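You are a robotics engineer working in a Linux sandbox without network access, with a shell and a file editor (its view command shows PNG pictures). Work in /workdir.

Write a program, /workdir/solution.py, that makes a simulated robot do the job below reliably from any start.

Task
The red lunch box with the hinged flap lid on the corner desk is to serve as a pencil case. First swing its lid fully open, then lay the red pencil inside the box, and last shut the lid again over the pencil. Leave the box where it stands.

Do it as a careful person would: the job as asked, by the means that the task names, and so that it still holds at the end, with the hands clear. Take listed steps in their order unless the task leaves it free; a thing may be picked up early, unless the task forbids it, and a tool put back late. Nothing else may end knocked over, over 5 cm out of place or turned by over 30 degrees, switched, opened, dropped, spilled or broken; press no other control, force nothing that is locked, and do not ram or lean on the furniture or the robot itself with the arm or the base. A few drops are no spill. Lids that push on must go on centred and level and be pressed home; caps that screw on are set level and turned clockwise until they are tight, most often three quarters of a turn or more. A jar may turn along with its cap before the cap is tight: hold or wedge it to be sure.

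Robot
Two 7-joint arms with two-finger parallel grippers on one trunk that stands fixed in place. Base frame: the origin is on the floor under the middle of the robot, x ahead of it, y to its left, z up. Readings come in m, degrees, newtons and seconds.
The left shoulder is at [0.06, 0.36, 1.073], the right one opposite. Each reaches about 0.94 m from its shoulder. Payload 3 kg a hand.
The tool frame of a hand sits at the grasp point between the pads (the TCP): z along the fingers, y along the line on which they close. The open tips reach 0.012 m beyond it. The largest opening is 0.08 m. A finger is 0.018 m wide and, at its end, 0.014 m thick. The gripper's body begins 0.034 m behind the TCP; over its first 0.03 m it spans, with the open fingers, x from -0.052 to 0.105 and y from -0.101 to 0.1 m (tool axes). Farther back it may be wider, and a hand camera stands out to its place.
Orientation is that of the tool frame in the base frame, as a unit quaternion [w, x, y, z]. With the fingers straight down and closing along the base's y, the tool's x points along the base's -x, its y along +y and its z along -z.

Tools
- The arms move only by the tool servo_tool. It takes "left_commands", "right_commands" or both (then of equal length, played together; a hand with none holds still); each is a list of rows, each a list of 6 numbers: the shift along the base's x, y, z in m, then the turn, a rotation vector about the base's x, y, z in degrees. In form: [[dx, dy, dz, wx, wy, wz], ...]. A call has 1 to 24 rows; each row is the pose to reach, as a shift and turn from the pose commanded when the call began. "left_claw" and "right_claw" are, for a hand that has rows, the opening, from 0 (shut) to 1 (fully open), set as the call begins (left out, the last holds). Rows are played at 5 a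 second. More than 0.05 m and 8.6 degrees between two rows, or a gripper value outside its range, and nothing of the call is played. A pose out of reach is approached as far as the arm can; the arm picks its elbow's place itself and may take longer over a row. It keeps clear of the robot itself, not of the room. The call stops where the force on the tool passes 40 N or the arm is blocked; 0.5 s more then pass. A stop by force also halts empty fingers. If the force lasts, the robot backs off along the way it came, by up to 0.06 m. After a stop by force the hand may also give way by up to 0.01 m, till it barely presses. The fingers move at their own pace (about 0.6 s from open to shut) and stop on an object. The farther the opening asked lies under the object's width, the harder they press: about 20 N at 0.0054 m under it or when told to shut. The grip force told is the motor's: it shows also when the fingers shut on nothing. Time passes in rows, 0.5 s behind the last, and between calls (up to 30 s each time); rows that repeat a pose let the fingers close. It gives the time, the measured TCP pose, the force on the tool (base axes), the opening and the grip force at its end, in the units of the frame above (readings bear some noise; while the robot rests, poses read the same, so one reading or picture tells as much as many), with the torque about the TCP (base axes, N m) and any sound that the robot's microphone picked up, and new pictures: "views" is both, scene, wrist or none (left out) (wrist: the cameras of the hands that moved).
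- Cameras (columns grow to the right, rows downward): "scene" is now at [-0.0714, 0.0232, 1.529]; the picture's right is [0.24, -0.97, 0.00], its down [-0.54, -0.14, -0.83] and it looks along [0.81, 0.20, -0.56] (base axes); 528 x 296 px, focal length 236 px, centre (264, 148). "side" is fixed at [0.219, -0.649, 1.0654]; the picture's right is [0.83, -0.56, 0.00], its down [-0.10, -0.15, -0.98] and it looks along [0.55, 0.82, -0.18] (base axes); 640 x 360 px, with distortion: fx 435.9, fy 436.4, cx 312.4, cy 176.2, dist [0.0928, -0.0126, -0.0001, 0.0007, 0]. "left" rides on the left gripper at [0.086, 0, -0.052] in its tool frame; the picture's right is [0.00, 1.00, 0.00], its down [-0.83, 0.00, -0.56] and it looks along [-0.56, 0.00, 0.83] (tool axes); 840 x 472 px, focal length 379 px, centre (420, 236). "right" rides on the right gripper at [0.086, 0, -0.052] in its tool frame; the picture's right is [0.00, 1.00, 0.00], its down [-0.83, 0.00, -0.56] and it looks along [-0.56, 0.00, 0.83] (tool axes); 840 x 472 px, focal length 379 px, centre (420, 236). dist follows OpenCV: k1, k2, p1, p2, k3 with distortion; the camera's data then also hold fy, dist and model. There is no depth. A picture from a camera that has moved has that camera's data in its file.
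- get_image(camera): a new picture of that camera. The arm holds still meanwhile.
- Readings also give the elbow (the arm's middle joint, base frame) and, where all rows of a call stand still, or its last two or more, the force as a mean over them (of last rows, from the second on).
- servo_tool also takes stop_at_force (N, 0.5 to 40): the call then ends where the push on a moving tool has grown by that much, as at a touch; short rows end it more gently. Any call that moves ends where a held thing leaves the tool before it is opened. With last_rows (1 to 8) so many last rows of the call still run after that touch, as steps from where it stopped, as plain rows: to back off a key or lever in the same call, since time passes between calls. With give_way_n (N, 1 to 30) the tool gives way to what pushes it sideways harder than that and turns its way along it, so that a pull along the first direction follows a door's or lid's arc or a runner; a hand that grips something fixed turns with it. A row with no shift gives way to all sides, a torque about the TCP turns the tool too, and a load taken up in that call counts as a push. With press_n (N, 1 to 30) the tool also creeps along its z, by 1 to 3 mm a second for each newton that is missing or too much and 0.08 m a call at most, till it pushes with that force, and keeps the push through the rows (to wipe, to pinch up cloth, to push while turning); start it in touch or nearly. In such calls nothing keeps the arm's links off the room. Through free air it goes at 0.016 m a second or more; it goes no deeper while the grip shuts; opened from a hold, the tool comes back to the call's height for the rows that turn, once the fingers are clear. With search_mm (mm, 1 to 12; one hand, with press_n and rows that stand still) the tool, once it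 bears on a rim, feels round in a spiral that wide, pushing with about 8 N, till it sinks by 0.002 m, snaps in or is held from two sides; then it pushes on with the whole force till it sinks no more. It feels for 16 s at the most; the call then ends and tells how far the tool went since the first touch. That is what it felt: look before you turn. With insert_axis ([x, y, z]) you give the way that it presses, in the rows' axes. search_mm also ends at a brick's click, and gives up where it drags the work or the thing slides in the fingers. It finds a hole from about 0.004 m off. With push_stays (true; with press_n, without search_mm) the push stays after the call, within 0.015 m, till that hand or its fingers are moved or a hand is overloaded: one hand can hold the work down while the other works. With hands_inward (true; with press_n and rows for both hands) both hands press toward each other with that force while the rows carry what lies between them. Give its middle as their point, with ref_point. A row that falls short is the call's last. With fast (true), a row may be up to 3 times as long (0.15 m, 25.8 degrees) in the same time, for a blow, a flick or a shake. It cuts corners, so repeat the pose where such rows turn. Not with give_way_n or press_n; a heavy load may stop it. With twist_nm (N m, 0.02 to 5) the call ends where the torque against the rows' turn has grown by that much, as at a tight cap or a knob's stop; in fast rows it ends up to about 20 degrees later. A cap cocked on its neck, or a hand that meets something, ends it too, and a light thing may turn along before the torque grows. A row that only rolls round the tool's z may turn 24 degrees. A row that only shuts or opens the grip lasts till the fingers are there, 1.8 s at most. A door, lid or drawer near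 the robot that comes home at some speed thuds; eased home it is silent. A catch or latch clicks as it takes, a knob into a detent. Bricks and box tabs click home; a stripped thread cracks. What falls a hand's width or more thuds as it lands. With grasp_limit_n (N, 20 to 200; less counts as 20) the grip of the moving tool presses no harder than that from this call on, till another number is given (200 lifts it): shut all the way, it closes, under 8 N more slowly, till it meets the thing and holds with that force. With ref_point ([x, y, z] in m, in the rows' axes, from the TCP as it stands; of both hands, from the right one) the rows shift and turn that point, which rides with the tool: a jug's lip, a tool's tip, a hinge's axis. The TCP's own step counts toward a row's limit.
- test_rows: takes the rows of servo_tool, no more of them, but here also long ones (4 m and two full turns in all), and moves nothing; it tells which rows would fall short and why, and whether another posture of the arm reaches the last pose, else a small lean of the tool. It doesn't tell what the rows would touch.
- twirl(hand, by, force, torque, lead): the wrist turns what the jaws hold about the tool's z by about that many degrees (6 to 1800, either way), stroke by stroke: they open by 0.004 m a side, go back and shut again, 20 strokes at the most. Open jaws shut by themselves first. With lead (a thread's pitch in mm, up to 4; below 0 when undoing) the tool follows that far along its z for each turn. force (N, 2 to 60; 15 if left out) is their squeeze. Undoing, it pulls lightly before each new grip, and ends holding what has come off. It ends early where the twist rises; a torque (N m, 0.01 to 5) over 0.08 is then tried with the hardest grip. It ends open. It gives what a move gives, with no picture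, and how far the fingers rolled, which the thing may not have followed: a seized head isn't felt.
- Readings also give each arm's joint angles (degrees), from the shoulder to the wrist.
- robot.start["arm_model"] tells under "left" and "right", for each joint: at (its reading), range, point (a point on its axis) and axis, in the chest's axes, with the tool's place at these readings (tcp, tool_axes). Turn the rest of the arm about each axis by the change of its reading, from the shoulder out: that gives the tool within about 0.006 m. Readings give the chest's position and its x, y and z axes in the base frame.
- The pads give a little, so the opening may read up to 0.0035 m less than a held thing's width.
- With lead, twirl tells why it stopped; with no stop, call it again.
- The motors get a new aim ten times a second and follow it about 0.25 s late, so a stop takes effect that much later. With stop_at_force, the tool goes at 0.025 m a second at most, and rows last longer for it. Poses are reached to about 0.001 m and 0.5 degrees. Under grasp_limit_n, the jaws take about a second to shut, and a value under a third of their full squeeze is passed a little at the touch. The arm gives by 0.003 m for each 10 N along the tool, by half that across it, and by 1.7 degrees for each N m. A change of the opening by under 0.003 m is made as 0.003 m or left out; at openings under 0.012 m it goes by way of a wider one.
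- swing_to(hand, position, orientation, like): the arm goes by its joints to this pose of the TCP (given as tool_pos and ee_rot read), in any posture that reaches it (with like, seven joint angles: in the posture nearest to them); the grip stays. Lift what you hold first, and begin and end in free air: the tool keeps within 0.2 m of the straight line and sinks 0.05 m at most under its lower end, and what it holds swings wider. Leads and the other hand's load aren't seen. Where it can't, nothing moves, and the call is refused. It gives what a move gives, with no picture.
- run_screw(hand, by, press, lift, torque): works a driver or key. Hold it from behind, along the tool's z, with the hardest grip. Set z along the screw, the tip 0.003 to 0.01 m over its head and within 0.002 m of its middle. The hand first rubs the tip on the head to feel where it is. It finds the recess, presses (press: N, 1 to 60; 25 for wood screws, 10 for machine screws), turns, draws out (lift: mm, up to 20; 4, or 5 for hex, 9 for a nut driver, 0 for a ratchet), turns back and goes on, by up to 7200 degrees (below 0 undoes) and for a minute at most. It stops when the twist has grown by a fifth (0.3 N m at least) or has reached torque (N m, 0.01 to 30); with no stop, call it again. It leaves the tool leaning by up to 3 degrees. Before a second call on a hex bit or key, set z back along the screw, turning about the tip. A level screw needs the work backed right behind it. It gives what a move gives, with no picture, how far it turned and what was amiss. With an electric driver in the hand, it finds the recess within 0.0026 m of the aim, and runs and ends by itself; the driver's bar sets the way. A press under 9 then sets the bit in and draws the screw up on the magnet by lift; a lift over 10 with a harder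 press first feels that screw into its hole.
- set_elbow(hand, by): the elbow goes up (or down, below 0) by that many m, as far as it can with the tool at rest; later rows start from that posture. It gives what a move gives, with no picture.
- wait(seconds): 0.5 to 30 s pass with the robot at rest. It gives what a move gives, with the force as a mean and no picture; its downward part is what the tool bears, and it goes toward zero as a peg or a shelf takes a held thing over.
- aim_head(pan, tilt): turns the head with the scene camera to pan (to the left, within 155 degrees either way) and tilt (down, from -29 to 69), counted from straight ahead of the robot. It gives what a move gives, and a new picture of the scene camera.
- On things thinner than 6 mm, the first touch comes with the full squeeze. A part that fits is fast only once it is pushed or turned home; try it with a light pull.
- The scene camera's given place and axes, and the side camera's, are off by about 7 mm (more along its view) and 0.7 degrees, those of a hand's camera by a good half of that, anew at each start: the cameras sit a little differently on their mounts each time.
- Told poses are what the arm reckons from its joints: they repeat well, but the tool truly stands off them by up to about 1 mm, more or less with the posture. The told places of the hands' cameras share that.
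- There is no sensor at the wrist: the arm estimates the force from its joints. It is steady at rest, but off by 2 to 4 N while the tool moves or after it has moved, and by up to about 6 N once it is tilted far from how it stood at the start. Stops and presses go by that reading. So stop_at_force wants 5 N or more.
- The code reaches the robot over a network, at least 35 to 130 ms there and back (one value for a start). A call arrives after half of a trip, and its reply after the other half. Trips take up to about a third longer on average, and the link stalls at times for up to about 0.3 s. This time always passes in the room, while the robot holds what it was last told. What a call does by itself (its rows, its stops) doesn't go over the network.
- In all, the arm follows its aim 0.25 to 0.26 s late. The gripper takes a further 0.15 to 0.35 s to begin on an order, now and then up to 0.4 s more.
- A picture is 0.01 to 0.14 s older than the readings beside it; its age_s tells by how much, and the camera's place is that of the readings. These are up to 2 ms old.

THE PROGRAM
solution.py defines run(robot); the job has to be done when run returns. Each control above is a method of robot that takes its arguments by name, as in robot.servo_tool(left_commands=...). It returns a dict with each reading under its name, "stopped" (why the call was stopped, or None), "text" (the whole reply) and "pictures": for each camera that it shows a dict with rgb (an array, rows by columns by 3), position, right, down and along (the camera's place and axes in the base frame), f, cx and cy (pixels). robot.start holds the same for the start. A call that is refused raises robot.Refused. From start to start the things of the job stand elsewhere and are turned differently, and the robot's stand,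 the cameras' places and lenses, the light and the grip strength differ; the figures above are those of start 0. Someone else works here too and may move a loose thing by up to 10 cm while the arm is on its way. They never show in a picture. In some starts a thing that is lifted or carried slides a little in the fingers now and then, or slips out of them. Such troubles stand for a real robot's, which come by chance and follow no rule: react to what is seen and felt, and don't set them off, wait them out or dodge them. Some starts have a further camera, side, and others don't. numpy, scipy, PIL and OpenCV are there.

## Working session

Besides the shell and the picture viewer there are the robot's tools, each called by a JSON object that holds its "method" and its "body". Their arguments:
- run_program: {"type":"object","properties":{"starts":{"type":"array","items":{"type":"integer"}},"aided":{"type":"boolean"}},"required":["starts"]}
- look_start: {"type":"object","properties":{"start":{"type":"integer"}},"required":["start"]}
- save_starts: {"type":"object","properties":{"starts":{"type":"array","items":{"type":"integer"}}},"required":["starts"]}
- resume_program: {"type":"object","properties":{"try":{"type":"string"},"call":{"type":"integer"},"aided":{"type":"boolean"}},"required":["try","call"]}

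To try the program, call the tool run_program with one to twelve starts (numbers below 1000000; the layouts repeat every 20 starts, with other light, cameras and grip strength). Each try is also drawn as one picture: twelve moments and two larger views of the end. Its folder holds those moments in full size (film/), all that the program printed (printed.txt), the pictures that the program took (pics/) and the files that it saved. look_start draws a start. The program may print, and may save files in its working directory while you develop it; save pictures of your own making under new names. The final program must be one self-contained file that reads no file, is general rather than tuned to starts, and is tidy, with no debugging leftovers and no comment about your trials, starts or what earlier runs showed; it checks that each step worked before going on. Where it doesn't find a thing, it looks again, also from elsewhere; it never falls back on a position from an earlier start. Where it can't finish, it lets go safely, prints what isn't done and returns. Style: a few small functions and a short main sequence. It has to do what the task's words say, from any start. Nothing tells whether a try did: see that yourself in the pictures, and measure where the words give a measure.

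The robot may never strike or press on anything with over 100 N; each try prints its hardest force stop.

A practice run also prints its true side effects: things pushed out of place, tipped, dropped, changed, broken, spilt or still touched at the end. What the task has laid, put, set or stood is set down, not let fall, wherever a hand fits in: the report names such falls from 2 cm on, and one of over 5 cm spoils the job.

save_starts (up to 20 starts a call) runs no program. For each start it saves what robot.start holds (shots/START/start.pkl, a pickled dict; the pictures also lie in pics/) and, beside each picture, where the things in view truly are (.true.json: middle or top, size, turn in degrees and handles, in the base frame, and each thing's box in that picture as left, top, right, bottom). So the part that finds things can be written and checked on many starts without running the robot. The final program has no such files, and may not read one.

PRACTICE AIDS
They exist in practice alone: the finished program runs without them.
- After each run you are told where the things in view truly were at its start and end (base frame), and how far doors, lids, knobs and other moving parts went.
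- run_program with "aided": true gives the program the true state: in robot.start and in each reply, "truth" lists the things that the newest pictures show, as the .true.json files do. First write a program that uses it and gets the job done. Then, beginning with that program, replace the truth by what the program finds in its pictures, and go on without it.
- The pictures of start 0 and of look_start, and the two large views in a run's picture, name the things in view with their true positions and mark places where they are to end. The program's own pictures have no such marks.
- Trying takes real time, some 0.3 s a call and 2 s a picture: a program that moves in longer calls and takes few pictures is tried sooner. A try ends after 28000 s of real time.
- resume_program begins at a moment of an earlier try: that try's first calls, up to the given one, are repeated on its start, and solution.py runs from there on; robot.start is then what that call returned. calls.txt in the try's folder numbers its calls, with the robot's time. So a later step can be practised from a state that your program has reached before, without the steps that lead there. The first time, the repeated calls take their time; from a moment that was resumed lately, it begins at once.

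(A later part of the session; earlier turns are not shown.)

View /workdir/dev/sides.jpg

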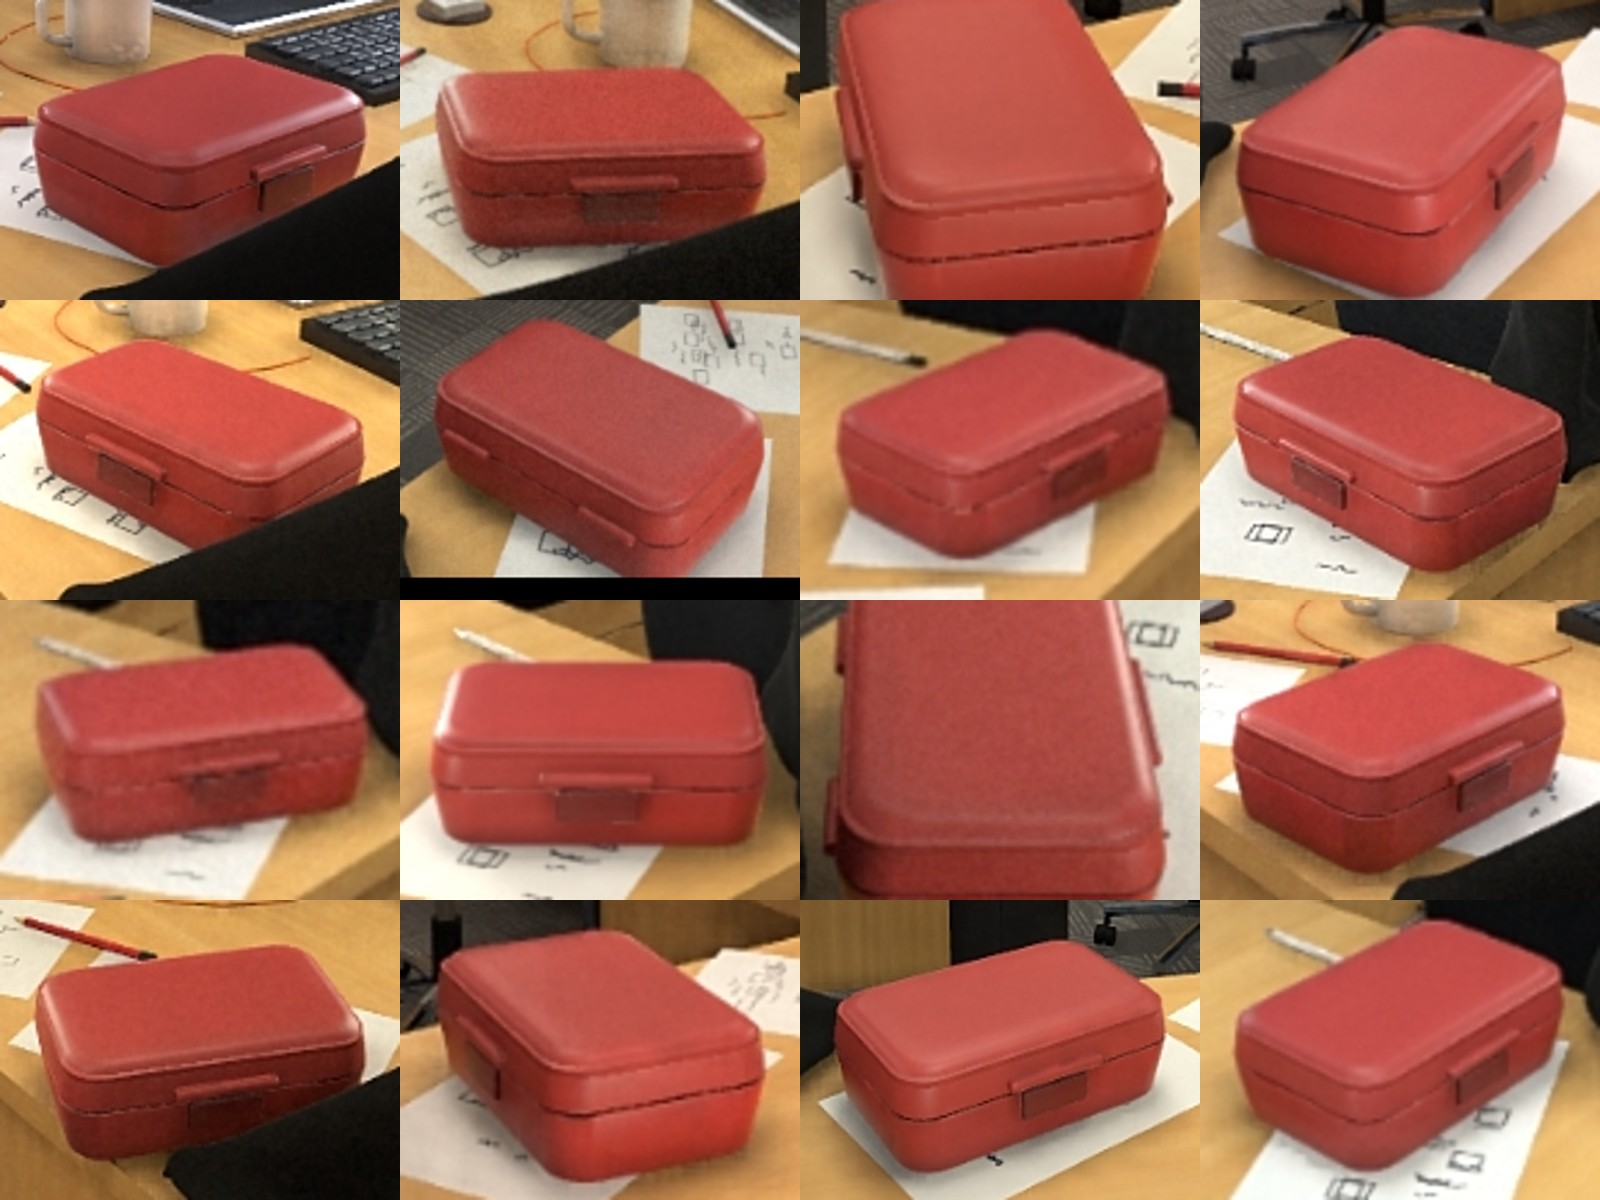

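```bash
cd /workdir; cat > dev/lib0.py <<'E'
import numpy as np, cv2, pickle
from scipy.spatial.transform import Rotation as Rot
UP = np.array([0., 0., 1.])
CAM_AT = np.array([0.086, 0, -0.052])
CAM_AXES = np.array([[0, 1, 0], [-0.8273, 0, -0.5618], [-0.5618, 0, 0.8273]]).T
def unit(v):
    v = np.asarray(v, float); return v / np.linalg.norm(v)
def turn(axis, deg):
    return Rot.from_rotvec(unit(axis) * np.radians(deg)).as_matrix()
def frame(z, x):
    z = unit(z); x = unit(np.asarray(x, float) - z * np.dot(x, z)); return np.column_stack([x, np.cross(z, x), z])
def quat(R):
    return np.roll(Rot.from_matrix(R).as_quat(), 1).tolist()
def cam_pose(eye, target, down):
    a = unit(np.asarray(target) - eye); d = unit(np.asarray(down, float) - a * np.dot(down, a))
    R = np.column_stack([np.cross(d, a), d, a]) @ CAM_AXES.T
    R = Rot.from_matrix(R).as_matrix()
    return np.asarray(eye) - R @ CAM_AT, R
class Arm:
    def __init__(s, robot, side):
        s.robot, s.side = robot, side; s.read(robot.start); s.cp, s.cR = s.p, s.R
    def read(s, r):
        s.r = r; s.p = np.array(r[s.side + '_tool_pos']); s.R = Rot.from_quat(np.roll(r[s.side + '_ee_rot'], -1)).as_matrix()
        s.f = np.array(r[s.side + '_contact_force']); s.w = r[s.side + '_gripper_width']; s.q = r[s.side + '_joint angles']
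        return r
    def swing(s, p, R, like=None):
        kw = {} if like is None else dict(like=list(like))
        r = s.read(s.robot.swing_to(hand=s.side, position=list(map(float, p)), orientation=quat(R), **kw)); s.cp, s.cR = np.array(p), R
        return r
    def path(s, poses, step=0.04, ang=7, claw=None, **kw):
        pts = []; p0, R0 = s.cp, s.cR
        for p, R in poses:
            p = np.asarray(p, float); w = Rot.from_matrix(R @ R0.T).as_rotvec()
            n = max(1, int(np.ceil(max(np.linalg.norm(p - p0) / step, np.degrees(np.linalg.norm(w)) / ang))))
            pts += [(p0 + (p - p0) * k / n, Rot.from_rotvec(w * k / n).as_matrix() @ R0) for k in range(1, n + 1)]
            p0, R0 = p, R
        for i in range(0, len(pts), 24):
            ch = pts[i:i + 24]
            rows = [np.r_[p - s.cp, Rot.from_matrix(R @ s.cR.T).as_rotvec(degrees=True)].tolist() for p, R in ch]
            a = {s.side + '_commands': rows, **kw}
            if claw is not None: a[s.side + '_claw'] = claw
            r = s.read(s.robot.servo_tool(**a))
            if r['stopped']:
                s.cp, s.cR = s.p, s.R; return r
            s.cp, s.cR = ch[-1]
        return r
    def go(s, p, R=None, **kw):
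        return s.path([(p, s.cR if R is None else R)], **kw)
    def say(s, tag):
        print(tag, 't', s.r['t'], 'p', s.p, 'err', np.round((s.p - s.cp) * 1000, 1), 'f', s.f, 'w', s.w, 'stop', s.r['stopped'], s.r.get('sound', ''))
def thing(r, name):
    return next((t for t in r.get('truth', []) if t['name'] == name), None)
E
cat > dev/e1.py <<'E'
def run(robot):
    print(type(robot.start['truth']), str(robot.start['truth'])[:300])
    L, Rr = Arm(robot, 'left'), Arm(robot, 'right')
    lid = thing(robot.start, 'lunch box lid')
    piv = np.array(lid['pivot']); h = np.array(lid['handles'][0]); n = unit((h - piv) * [1, 1, 0]); a = np.cross(UP, n)
    c = (piv + h) / 2
    def shot(arm, eye, tgt, down):
        p, R = cam_pose(eye, tgt, down)
        try:
            r = arm.go(p, R); arm.say('shot')
            r = robot.get_image(camera=arm.side)
        except robot.Refused as e: print('refused', e)
    shot(Rr, c + UP * .25, c, -n)
    print(Rr.r['text'])
    shot(Rr, h + UP * .17 + n * .003, h, -n)
    shot(Rr, piv + UP * .17 - n * .003, piv + n * 0.0 - n * .05, -n)
    shot(Rr, h + UP * .12 + n * .12, h, -n)
    shot(Rr, h + UP * .03 + n * .15, h + UP * .04, UP)
    Rr.go(h + n * .15 + UP * .15, frame(-UP - n, n))
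    shot(L, h - a * .2 + UP * .2, h + UP * .15, UP)
    shot(L, h - a * .2 + UP * .015 + n * .004, h + UP * .03, UP)
    Rr.go(h + n * .04 + UP * .02, frame(-UP - n, n), claw=0); Rr.say('near')
    robot.get_image(camera='left'); robot.get_image(camera='right')
    r = robot.test_rows(right_commands=[[0.2, 0, 0.1, 0, 0, 0], [0.6, 0, 0.1, 0, 0, 0]])
    print(r)
E
cat dev/lib0.py dev/e1.py > solution.py
```

```text
(no output)
```

{"method": "run_program", "body": {"starts": [19], "aided": true}}

```text
start 19: the program ran to its end; ended at 23 s after 19 calls; force stops 0; side effects: none; picture: runs/002_start19/film.png
truly, at the start (base frame, m): lunch box lid middle [0.695, -0.105, 0.797], turned to -0.0 degrees (shut 0.0, open 105.0); pencil middle [0.551, 0.116, 0.734], turned -130.0 degrees; fleece wrap middle [0.77, -0.461, 0.79], its own corners [[1.067, -0.541, 0.765], [0.585, -0.187, 0.658], [0.689, -0.447, 0.42], [0.968, -0.583, 0.594]], 17% lying open; mug cover middle [0.865, 0.179, 0.834], turned 0.0 degrees; lunch box middle [0.698, -0.105, 0.752], turned -91.0 degrees; circuit sketch middle [0.607, 0.164, 0.73], its own corners [[0.499, 0.182, 0.73], [0.581, 0.058, 0.73], [0.714, 0.146, 0.73], [0.633, 0.27, 0.73]], 100% lying open; timing sketch middle [0.662, -0.068, 0.73], its own corners [[0.641, -0.221, 0.73], [0.791, -0.152, 0.73], [0.682, 0.084, 0.73], [0.532, 0.015, 0.731]], 100% lying open; mug middle [0.847, 0.182, 0.773], turned 170.0 degrees; memory card box middle [0.719, 0.331, 0.741], turned 20.0 degrees; silver first monitor middle [0.975, 0.389, 1.245], turned to 0.0 degrees (shut 0.0, open 25.0); test wire middle [0.834, 0.184, 0.731]; coaster middle [0.719, 0.331, 0.732], turned 0.0 degrees; pen middle [0.871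, -0.2, 0.734], turned 0.0 degrees
truly, at the end (base frame, m): lunch box lid middle [0.695, -0.105, 0.797], turned to -0.0 degrees (shut 0.0, open 105.0); pencil middle [0.551, 0.116, 0.734], turned -130.0 degrees; timing sketch middle [0.662, -0.068, 0.73], its own corners [[0.641, -0.221, 0.73], [0.791, -0.152, 0.73], [0.682, 0.084, 0.73], [0.532, 0.015, 0.731]], 100% lying open; lunch box middle [0.698, -0.105, 0.752], turned -91.0 degrees; circuit sketch middle [0.607, 0.164, 0.73], its own corners [[0.499, 0.182, 0.73], [0.581, 0.058, 0.73], [0.714, 0.146, 0.73], [0.633, 0.27, 0.73]], 100% lying open; test wire middle [0.834, 0.184, 0.731]; mug cover middle [0.865, 0.179, 0.834], turned 0.0 degrees; mug middle [0.847, 0.182, 0.773], turned 170.0 degrees; pen middle [0.871, -0.2, 0.734], turned 0.0 degrees; memory card box middle [0.719, 0.331, 0.741], turned 20.0 degrees; coaster middle [0.719, 0.331, 0.732], turned 0.0 degrees; fleece wrap middle [0.77, -0.461, 0.79], its own corners [[1.067, -0.541, 0.765], [0.585, -0.187, 0.658], [0.689, -0.447, 0.42], [0.968, -0.583, 0.594]], 17% lying open
truly, parts that move: lunch box lid turns from 0 (shut) to 105 (open) degrees: -0 at the start, -0 to -0 on the way, -0 at the end; silver first monitor turns from 0 (shut) to 25 (open) degrees: 0 at the start, 0 to 0 on the way, 0 at the end; office chair seat turns from 0 (shut) to 360 (open) degrees: -0 at the start, -0 to -0 on the way, -0 at the end
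)', 'right hand would fall short': 'row 2 (row 2: the arm is stretched; short by 0.168 m and 0.0 degrees; no clear posture reaches the last pose from here)', 'truth': [{'name': 'lunch box lid', 'centre': [0.695, -0.105, 0.797], 'handles': [[0.626, -0.103, 0.781]], 'moves': 'turns', 'axis': [0.02, 1.0, 0.0], 'pivot': [0.769, -0.107, 0.775], 'now': -0.0, 'shut_open': [0.0, 105.0]}, {'name': 'pencil', 'centre': [0.551, 0.116, 0.734], 'size': [0.142, 0.008, 0.007], 'yaw': -130.0, 'tilt': 0, 'foot_top_z': [0.73, 0.738]}, {'name': 'timing sketch', 'centre': [0.662, -0.068, 0.73], 'corners': [[0.682, 0.084, 0.73], [0.532, 0.015, 0.731], [0.641, -0.221, 0.73], [0.791, -0.152, 0.73]], 'top_z': 0.731, 'own_corners': [[0.641, -0.221, 0.73], [0.791, -0.152, 0.73], [0.682, 0.084, 0.73], [0.532, 0.015, 0.731]], 'lies_open': 1.0}, {'name': 'lunch box', 'centre': [0.698, -0.105, 0.752], 'size': [0.21, 0.138, 0.043], 'yaw': -91.0, 'tilt': 0, 'foot_top_z': [0.73, 0.773]}, {'name': 'circuit sketch', 'centre': [0.607, 0.164, 0.73], 'corners': [[0.633, 0.27, 0.73], [0.499, 0.182, 0.73], [0.581, 0.058, 0.73], [0.714, 0.146, 0.73]], 'top_z': 0.731, 'own_corners': [[0.499, 0.182, 0.73], [0.581, 0.058, 0.73], [0.714, 0.146, 0.73], [0.633, 0.27, 0.73]], 'lies_open': 1.0}, {'name': 'test wire', 'centre': [0.834, 0.184, 0.731], 'corners': [[0.802, 0.268, 0.731], [0.776, 0.111, 0.731], [0.931, 0.046, 0.731], [0.967, 0.295, 0.731]], 'top_z': 0.731}, {'name': 'mug cover', 'centre': [0.865, 0.179, 0.834], 'size': [0.104, 0.104, 0.038], 'yaw': 0.0, 'tilt': 0, 'foot_top_z': [0.815, 0.853]}, {'name': 'mug', 'centre': [0.847, 0.182, 0.773], 'size': [0.123, 0.084, 0.085], 'yaw': 170.0, 'tilt': 0, 'foot_top_z': [0.73, 0.815], 'handles': [[0.793, 0.192, 0.778]]}, {'name': 'pen', 'centre': [0.871, -0.2, 0.734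], 'size': [0.142, 0.008, 0.007], 'yaw': 0.0, 'tilt': 0, 'foot_top_z': [0.73, 0.737]}, {'name': 'memory card box', 'centre': [0.719, 0.331, 0.741], 'size': [0.055, 0.04, 0.014], 'yaw': 20.0, 'tilt': 0, 'foot_top_z': [0.734, 0.748]}, {'name': 'coaster', 'centre': [0.719, 0.331, 0.732], 'size': [0.084, 0.084, 0.004], 'yaw': 0.0, 'tilt': 0, 'foot_top_z': [0.73, 0.734]}, {'name': 'fleece wrap', 'centre': [0.77, -0.461, 0.79], 'corners': [[0.554, -0.162, 0.704], [0.521, -0.209, 0.736], [0.999, -0.623, 0.945], [1.067, -0.541, 0.765]], 'top_z': 1.022, 'own_corners': [[1.067, -0.541, 0.765], [0.585, -0.187, 0.658], [0.689, -0.447, 0.42], [0.968, -0.583, 0.594]], 'lies_open': 0.17}], 'pictures': {}}
```

```bash
cd /workdir; ls runs runs/002_start19 runs/002_start19/pics; cut -c1-420 runs/002_start19/printed.txt | head -48; cut -c1-150 runs/002_start19/calls.txt | head -5
cat > dev/mont.py <<'E'
import sys,glob
from PIL import Image,ImageDraw
# usage: mont.py out cols width files...
out,cols,w=sys.argv[1],int(sys.argv[2]),int(sys.argv[3]); fs=sys.argv[4:]
crop=None
if fs[0].startswith('crop='): crop=tuple(map(int,fs[0][5:].split(','))); fs=fs[1:]
ims=[Image.open(f).convert('RGB') for f in fs]
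if crop: ims=[i.crop(crop) for i in ims]
h=int(w*ims[0].height/ims[0].width)
W=Image.new('RGB',(w*cols,h*((len(ims)+cols-1)//cols)))
for i,(f,im) in enumerate(zip(fs,ims)):
    im=im.resize((w,h),Image.BICUBIC); ImageDraw.Draw(im).text((3,3),f.replace('runs/','').replace('pics/','')[-32:],fill=(0,255,0)); W.paste(im,(w*(i%cols),h*(i//cols)))
W.save(out,quality=90)
E
python3 dev/mont.py dev/m.jpg 2 840 $(ls runs/002_start19/pics/*.png | grep -v /000_)
```

```text
runs:
002_start19

runs/002_start19:
calls.txt
film
film.png
pics
printed.txt
solution.py

runs/002_start19/pics:
000_left.json
000_left.png
000_right.json
000_right.png
000_scene.json
000_scene.png
000_side.json
000_side.png
002_right.json
002_right.png
004_right.json
004_right.png
007_right.json
007_right.png
009_right.json
009_right.png
012_right.json
012_right.png
016_left.json
016_left.png
018_left.json
018_left.png
020_left.json
020_left.png
021_right.json
021_right.png
<class 'list'> [{'name': 'lunch box lid', 'centre': [0.695, -0.105, 0.797], 'handles': [[0.626, -0.103, 0.781]], 'moves': 'turns', 'axis': [0.02, 1.0, 0.0], 'pivot': [0.769, -0.107, 0.775], 'now': -0.0, 'shut_open': [0.0, 105.0]}, {'name': 'pencil', 'centre': [0.551, 0.116, 0.734], 'size': [0.142, 0.008, 0.007], '
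shot t 2.5 p [ 0.7161 -0.1332  0.9535] err [-23.3 -27.   16.8] f [-1.   1.9 -2.3] w 0.0801 stop None 
t: 2.5
left_tool_pos: [0.6471, 0.1553, 1.1165]
left_ee_rot: [0.001, 0.0, 1.0, 0.0]
left_contact_force: [0.9, -0.1, 0.2]
left_wrist_torque: [-0.07, 0.09, -0.01]
left_gripper_width: 0.0801
left_finger_force: 0.0
left_joint angles: [14.6, 11.4, 5.1, 97.1, -1.1, 71.5, 19.9]
left_elbow: [0.197, 0.3171, 1.3661]
right_tool_pos: [0.7161, -0.1332, 0.9535]
right_ee_rot: [-0.252, 0.01, 0.968, 0.002]
right_contact_force: [-1.0, 1.9, -2.3]
right_wrist_torque: [-0.03, 0.01, 0.0]
right_gripper_width: 0.0801
right_finger_force: 0.1
right_joint angles: [13.9, 66.6, 7.7, 28.1, 2.7, 113.1, 20.3]
right_elbow: [0.3701, -0.2722, 1.1228]
right hand out of reach, approached as far as the arm can: row 7 (row 7: the arm is stretched; short by 0.04 m and 5.0 degrees)
right joints allow a turn about the tool's z of: [100.0, -230.0]
chest position: [-0.0001, 0.0002, 1.0731]
chest axes: [[1.0, 0.0, 0.0], [0.0, 1.0, 0.0], [0.0, 0.0, 1.0]]
head pan, tilt: [14.7, 44.7]
shot t 4.2 p [ 0.6427 -0.1315  0.8772] err [-23.8 -27.4  16.8] f [ 0.3  0.8 -0.7] w 0.0801 stop None 
shot t 6.0 p [ 0.7692 -0.1352  0.8829] err [-67.5 -26.3  14.8] f [-0.8 -0.7 -2.9] w 0.0801 stop None 
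shot t 8.8 p [ 0.5322 -0.1279  0.8813] err [-68.  -25.6  15.2] f [0.2 1.2 0.2] w 0.0801 stop None 
shot t 13.3 p [ 0.4972 -0.1277  0.8738] err [-67.2 -26.4  14.9] f [2.9 3.5 3. ] w 0.0801 stop None 
shot t 18.4 p [ 0.6284 -0.0016  0.9998] err [-0.4  0.2  0.3] f [ 1.1 -0.3  0.3] w 0.0801 stop None 
shot t 20.8 p [0.6267 0.0089 0.846 ] err [-0.2 -0.2  1.4] f [ 0.2 -1.  -0.4] w 0.0801 stop None 
near t 22.7 p [ 0.5185 -0.1285  0.8152] err [-67.5 -26.6  14.2] f [1.8 2.4 0.6] w 0.0 stop None 
{'stopped': None, 'text': 'right hand would fall short: row 2 (row 2: the arm is stretched; short by 0.168 m and 0.0 degrees; no clear posture reaches the last pose from here)', 'right hand would fall short': 'row 2 (row 2: the arm is stretched; short by 0.168 m and 0.0 degrees; no clear posture reaches the last pose from here)', 'truth': [{'name': 'lunch box lid', 'centre': [0.695, -0.105, 0.797], 'handles': [[0.626
1 2.5 s servo_tool
2 2.6 s get_image
3 4.2 s servo_tool
4 4.3 s get_image
5 6.0 s servo_tool
```

View /workdir/dev/m.jpg

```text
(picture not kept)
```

```bash
cd /workdir; cat > dev/cam.py <<'E'
import json,numpy as np
from PIL import Image
def load(f):
    f=f.replace('.png','')
    c={k:(np.array(v) if isinstance(v,list) else v) for k,v in json.load(open(f+'.json')).items()}
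    c['rgb']=np.array(Image.open(f+'.png').convert('RGB')); return c
def proj(c,P):
    d=np.asarray(P)-c['position']; z=d@c['along']
    return np.stack([c['cx']+c['f']*(d@c['right'])/z,c['cy']+c['f']*(d@c['down'])/z],-1)
def ray(c,u,v): return c['along']+c['right']*(u-c['cx'])/c['f']+c['down']*(v-c['cy'])/c['f']
E
cat > dev/t.py <<'E'
import sys; sys.path.insert(0,'dev')
from cam import *; import cv2
c=load('runs/002_start19/pics/020_left')
h=np.array([0.626,-0.103,0.781]); n=np.array([-1,0.024,0]); a=np.array([0.024,1,0]); U=np.array([0,0,1.])
S=8; x0,y0,x1,y1=380,90,480,220
im=cv2.resize(cv2.convertScaleAbs(c['rgb'][y0:y1,x0:x1],alpha=1.5),None,fx=S,fy=S,interpolation=cv2.INTER_CUBIC)
for i in range(-10,11,5):
  for j in range(-30,21,5):
    u=(proj(c,h+a*0.033+n*i/1000+U*j/1000)-[x0,y0])*S
    cv2.circle(im,tuple(int(x) for x in u),4 if i==0==j else 2,(0,255,0),-1)
x0,y0,x1,y1=170,190,300,320
im2=cv2.resize(cv2.convertScaleAbs(c['rgb'][y0:y1,x0:x1],alpha=1.3),None,fx=S,fy=S,interpolation=cv2.INTER_CUBIC)
Image.fromarray(np.hstack([im2,im])[::-1]).resize((1150,650)).save('dev/m.jpg',quality=90)
E
python3 dev/t.py
```

```text
(no output)
```

View /workdir/dev/m.jpg

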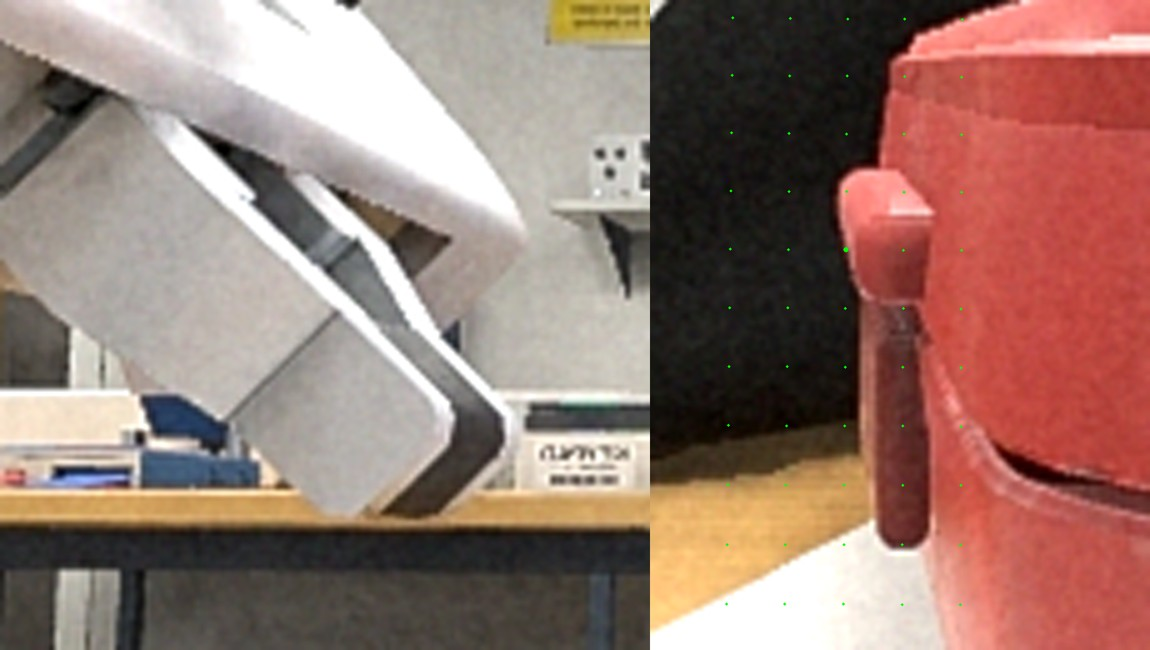

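```bash
cd /workdir; python3 - <<'E'
s=open('dev/lib0.py').read()
s=s.replace("if r['stopped']:\n","if r['stopped'] or 'out of reach' in r['text']:\n                print('   !!', r['stopped'], [l for l in r['text'].split('\\n') if 'reach' in l])\n")
s=s.replace("s.r.get('sound', ''))","[l for l in s.r['text'].split('\\n') if 'sound' in l or 'hear' in l or 'micro' in l], state(s.r))")
s+='''def state(r):
    l, b = thing(r, 'lunch box lid'), thing(r, 'lunch box')
    return (l and (l['now'], l['pivot']), b and (b['centre'], b['yaw'], b['tilt']))
'''
open('dev/lib0.py','w').write(s)
E
cat > dev/e2.py <<'E'
def run(robot):
    L, A = Arm(robot, 'left'), Arm(robot, 'right')
    lid = thing(robot.start, 'lunch box lid')
    piv = np.array(lid['pivot']); h = np.array(lid['handles'][0]); n = unit((h - piv) * [1, 1, 0]); a = np.cross(UP, n)
    ax = np.cross(n, UP)
    L.go(*cam_pose(h - a * .3 + UP * .2, h + UP * .15, UP))
    L.go(*cam_pose(h - a * .3 + UP * .03 + n * .004, h + UP * .05, UP))
    R0 = turn(ax, -40) @ frame(-UP, n)
    p0 = h + n * .003 + UP * .005
    A.go(p0 + n * .03 + UP * .1, R0)
    A.go(p0 + n * .02 + UP * .02, R0)
    A.go(p0, R0, step=.005, views='wrist'); A.say('at'); robot.get_image(camera='left')
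    A.path([(p0, R0)] * 6, claw=0, grasp_limit_n=20, views='wrist'); A.say('grip'); print(A.r['right_finger_force'])
    def pose(d): T = turn(ax, d); return piv + T @ (p0 - piv), T @ R0
    for d in (3, 8, 18, 30):
        A.path([pose(d)], step=.004, ang=2, views='wrist'); A.say('open %d' % d); robot.get_image(camera='left')
    A.path([pose(30)] * 6, claw=1, views='wrist'); A.say('release')
    A.go(A.cp - A.cR[:, 2] * .04, views='wrist'); A.say('back')
    robot.wait(seconds=3)
    print(state(robot.get_image(camera='left')))
    print('.' * 1500)
E
cat dev/lib0.py dev/e2.py > solution.py
```

```text
(no output)
```

{"method": "run_program", "body": {"starts": [19], "aided": true}}

```text
start 19: the program ran to its end; ended at 26 s after 19 calls; force stops 0; side effects: none; picture: runs/003_start19/film.png
truly, at the start (base frame, m): lunch box lid middle [0.695, -0.105, 0.797], turned to -0.0 degrees (shut 0.0, open 105.0); pencil middle [0.551, 0.116, 0.734], turned -130.0 degrees; fleece wrap middle [0.77, -0.461, 0.79], its own corners [[1.067, -0.541, 0.765], [0.585, -0.187, 0.658], [0.689, -0.447, 0.42], [0.968, -0.583, 0.594]], 17% lying open; mug cover middle [0.865, 0.179, 0.834], turned 0.0 degrees; lunch box middle [0.698, -0.105, 0.752], turned -91.0 degrees; circuit sketch middle [0.607, 0.164, 0.73], its own corners [[0.499, 0.182, 0.73], [0.581, 0.058, 0.73], [0.714, 0.146, 0.73], [0.633, 0.27, 0.73]], 100% lying open; timing sketch middle [0.662, -0.068, 0.73], its own corners [[0.641, -0.221, 0.73], [0.791, -0.152, 0.73], [0.682, 0.084, 0.73], [0.532, 0.015, 0.731]], 100% lying open; mug middle [0.847, 0.182, 0.773], turned 170.0 degrees; memory card box middle [0.719, 0.331, 0.741], turned 20.0 degrees; silver first monitor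 middle [0.975, 0.389, 1.245], turned to 0.0 degrees (shut 0.0, open 25.0); test wire middle [0.834, 0.184, 0.731]; coaster middle [0.719, 0.331, 0.732], turned 0.0 degrees; pen middle [0.871, -0.2, 0.734], turned 0.0 degrees
truly, at the end (base frame, m): lunch box lid middle [0.694, -0.106, 0.797], turned to -0.0 degrees (shut 0.0, open 105.0); pencil middle [0.551, 0.116, 0.734], turned -130.0 degrees; lunch box middle [0.696, -0.106, 0.752], turned -90.0 degrees; timing sketch middle [0.661, -0.069, 0.73], its own corners [[0.641, -0.221, 0.73], [0.791, -0.152, 0.73], [0.681, 0.084, 0.73], [0.531, 0.014, 0.731]], 100% lying open; circuit sketch middle [0.607, 0.164, 0.73], its own corners [[0.499, 0.182, 0.73], [0.581, 0.058, 0.73], [0.714, 0.146, 0.73], [0.633, 0.27, 0.73]], 100% lying open; pen middle [0.871, -0.2, 0.734], turned 0.0 degrees; mug cover middle [0.865, 0.179, 0.834], turned 0.0 degrees; mug middle [0.847, 0.182, 0.773], turned 170.0 degrees; test wire middle [0.834, 0.184, 0.731]; memory card box middle [0.719, 0.331, 0.741], turned 20.0 degrees; coaster middle [0.719, 0.331, 0.732], turned 0.0 degrees; fleece wrap middle [0.77, -0.461, 0.79], its own corners [[1.067, -0.541, 0.765], [0.585, -0.187, 0.658], [0.689, -0.447, 0.42], [0.968, -0.583, 0.594]], 17% lying open
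truly, parts that move: lunch box lid turns from 0 (shut) to 105 (open) degrees: -0 at the start, -0 to -0 on the way, -0 at the end; silver first monitor turns from 0 (shut) to 25 (open) degrees: 0 at the start, 0 to 0 on the way, 0 at the end
[0.703, -0.105, 0.76], -91.0, 8))
open 18 t 17.9 p [ 0.6335 -0.1031  0.8308] err [-0.   0.1  0.2] f [-0.2  3.2 -1.9] w 0.0699 stop None [] ((0.0, [0.774, -0.108, 0.77]), ([0.7, -0.106, 0.771], -92.0, 19))
   !! stopped in row 5 (right hand): the held thing left the tool; the commanded pose is now the measured one []
open 30 t 19.5 p [ 0.6413 -0.1037  0.8457] err [0. 0. 0.] f [-1.   0.   0.2] w 0.0603 stop stopped in row 5 (right hand): the held thing left the tool; the commanded pose is now the measured one [] ((-0.0, [0.767, -0.107, 0.775]), ([0.696, -0.106, 0.752], -90.0, 0))
release t 21.5 p [ 0.6479 -0.1039  0.8572] err [-0.2 -0.3 -0.4] f [-1.2  1.  -0.2] w 0.0801 stop None [] ((-0.0, [0.767, -0.107, 0.775]), ([0.696, -0.106, 0.752], -90.0, 0))
back t 22.5 p [ 0.6418 -0.1039  0.8969] err [ 0.7 -0.5 -0. ] f [ 1.3  1.6 -0.5] w 0.0801 stop None [] ((-0.0, [0.767, -0.107, 0.775]), ([0.696, -0.106, 0.752], -90.0, 0))
((-0.0, [0.767, -0.107, 0.775]), ([0.696, -0.106, 0.752], -90.0, 0))
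............................................................................................................................................................................................................................................................................................................................................................................................................................................................................................................................................................................................................................................................................................................................................................................................................................................................................................................................................................................................................................................................................................................................................................................................................................................................................................................................................................................................................................................................................................................................................................
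```

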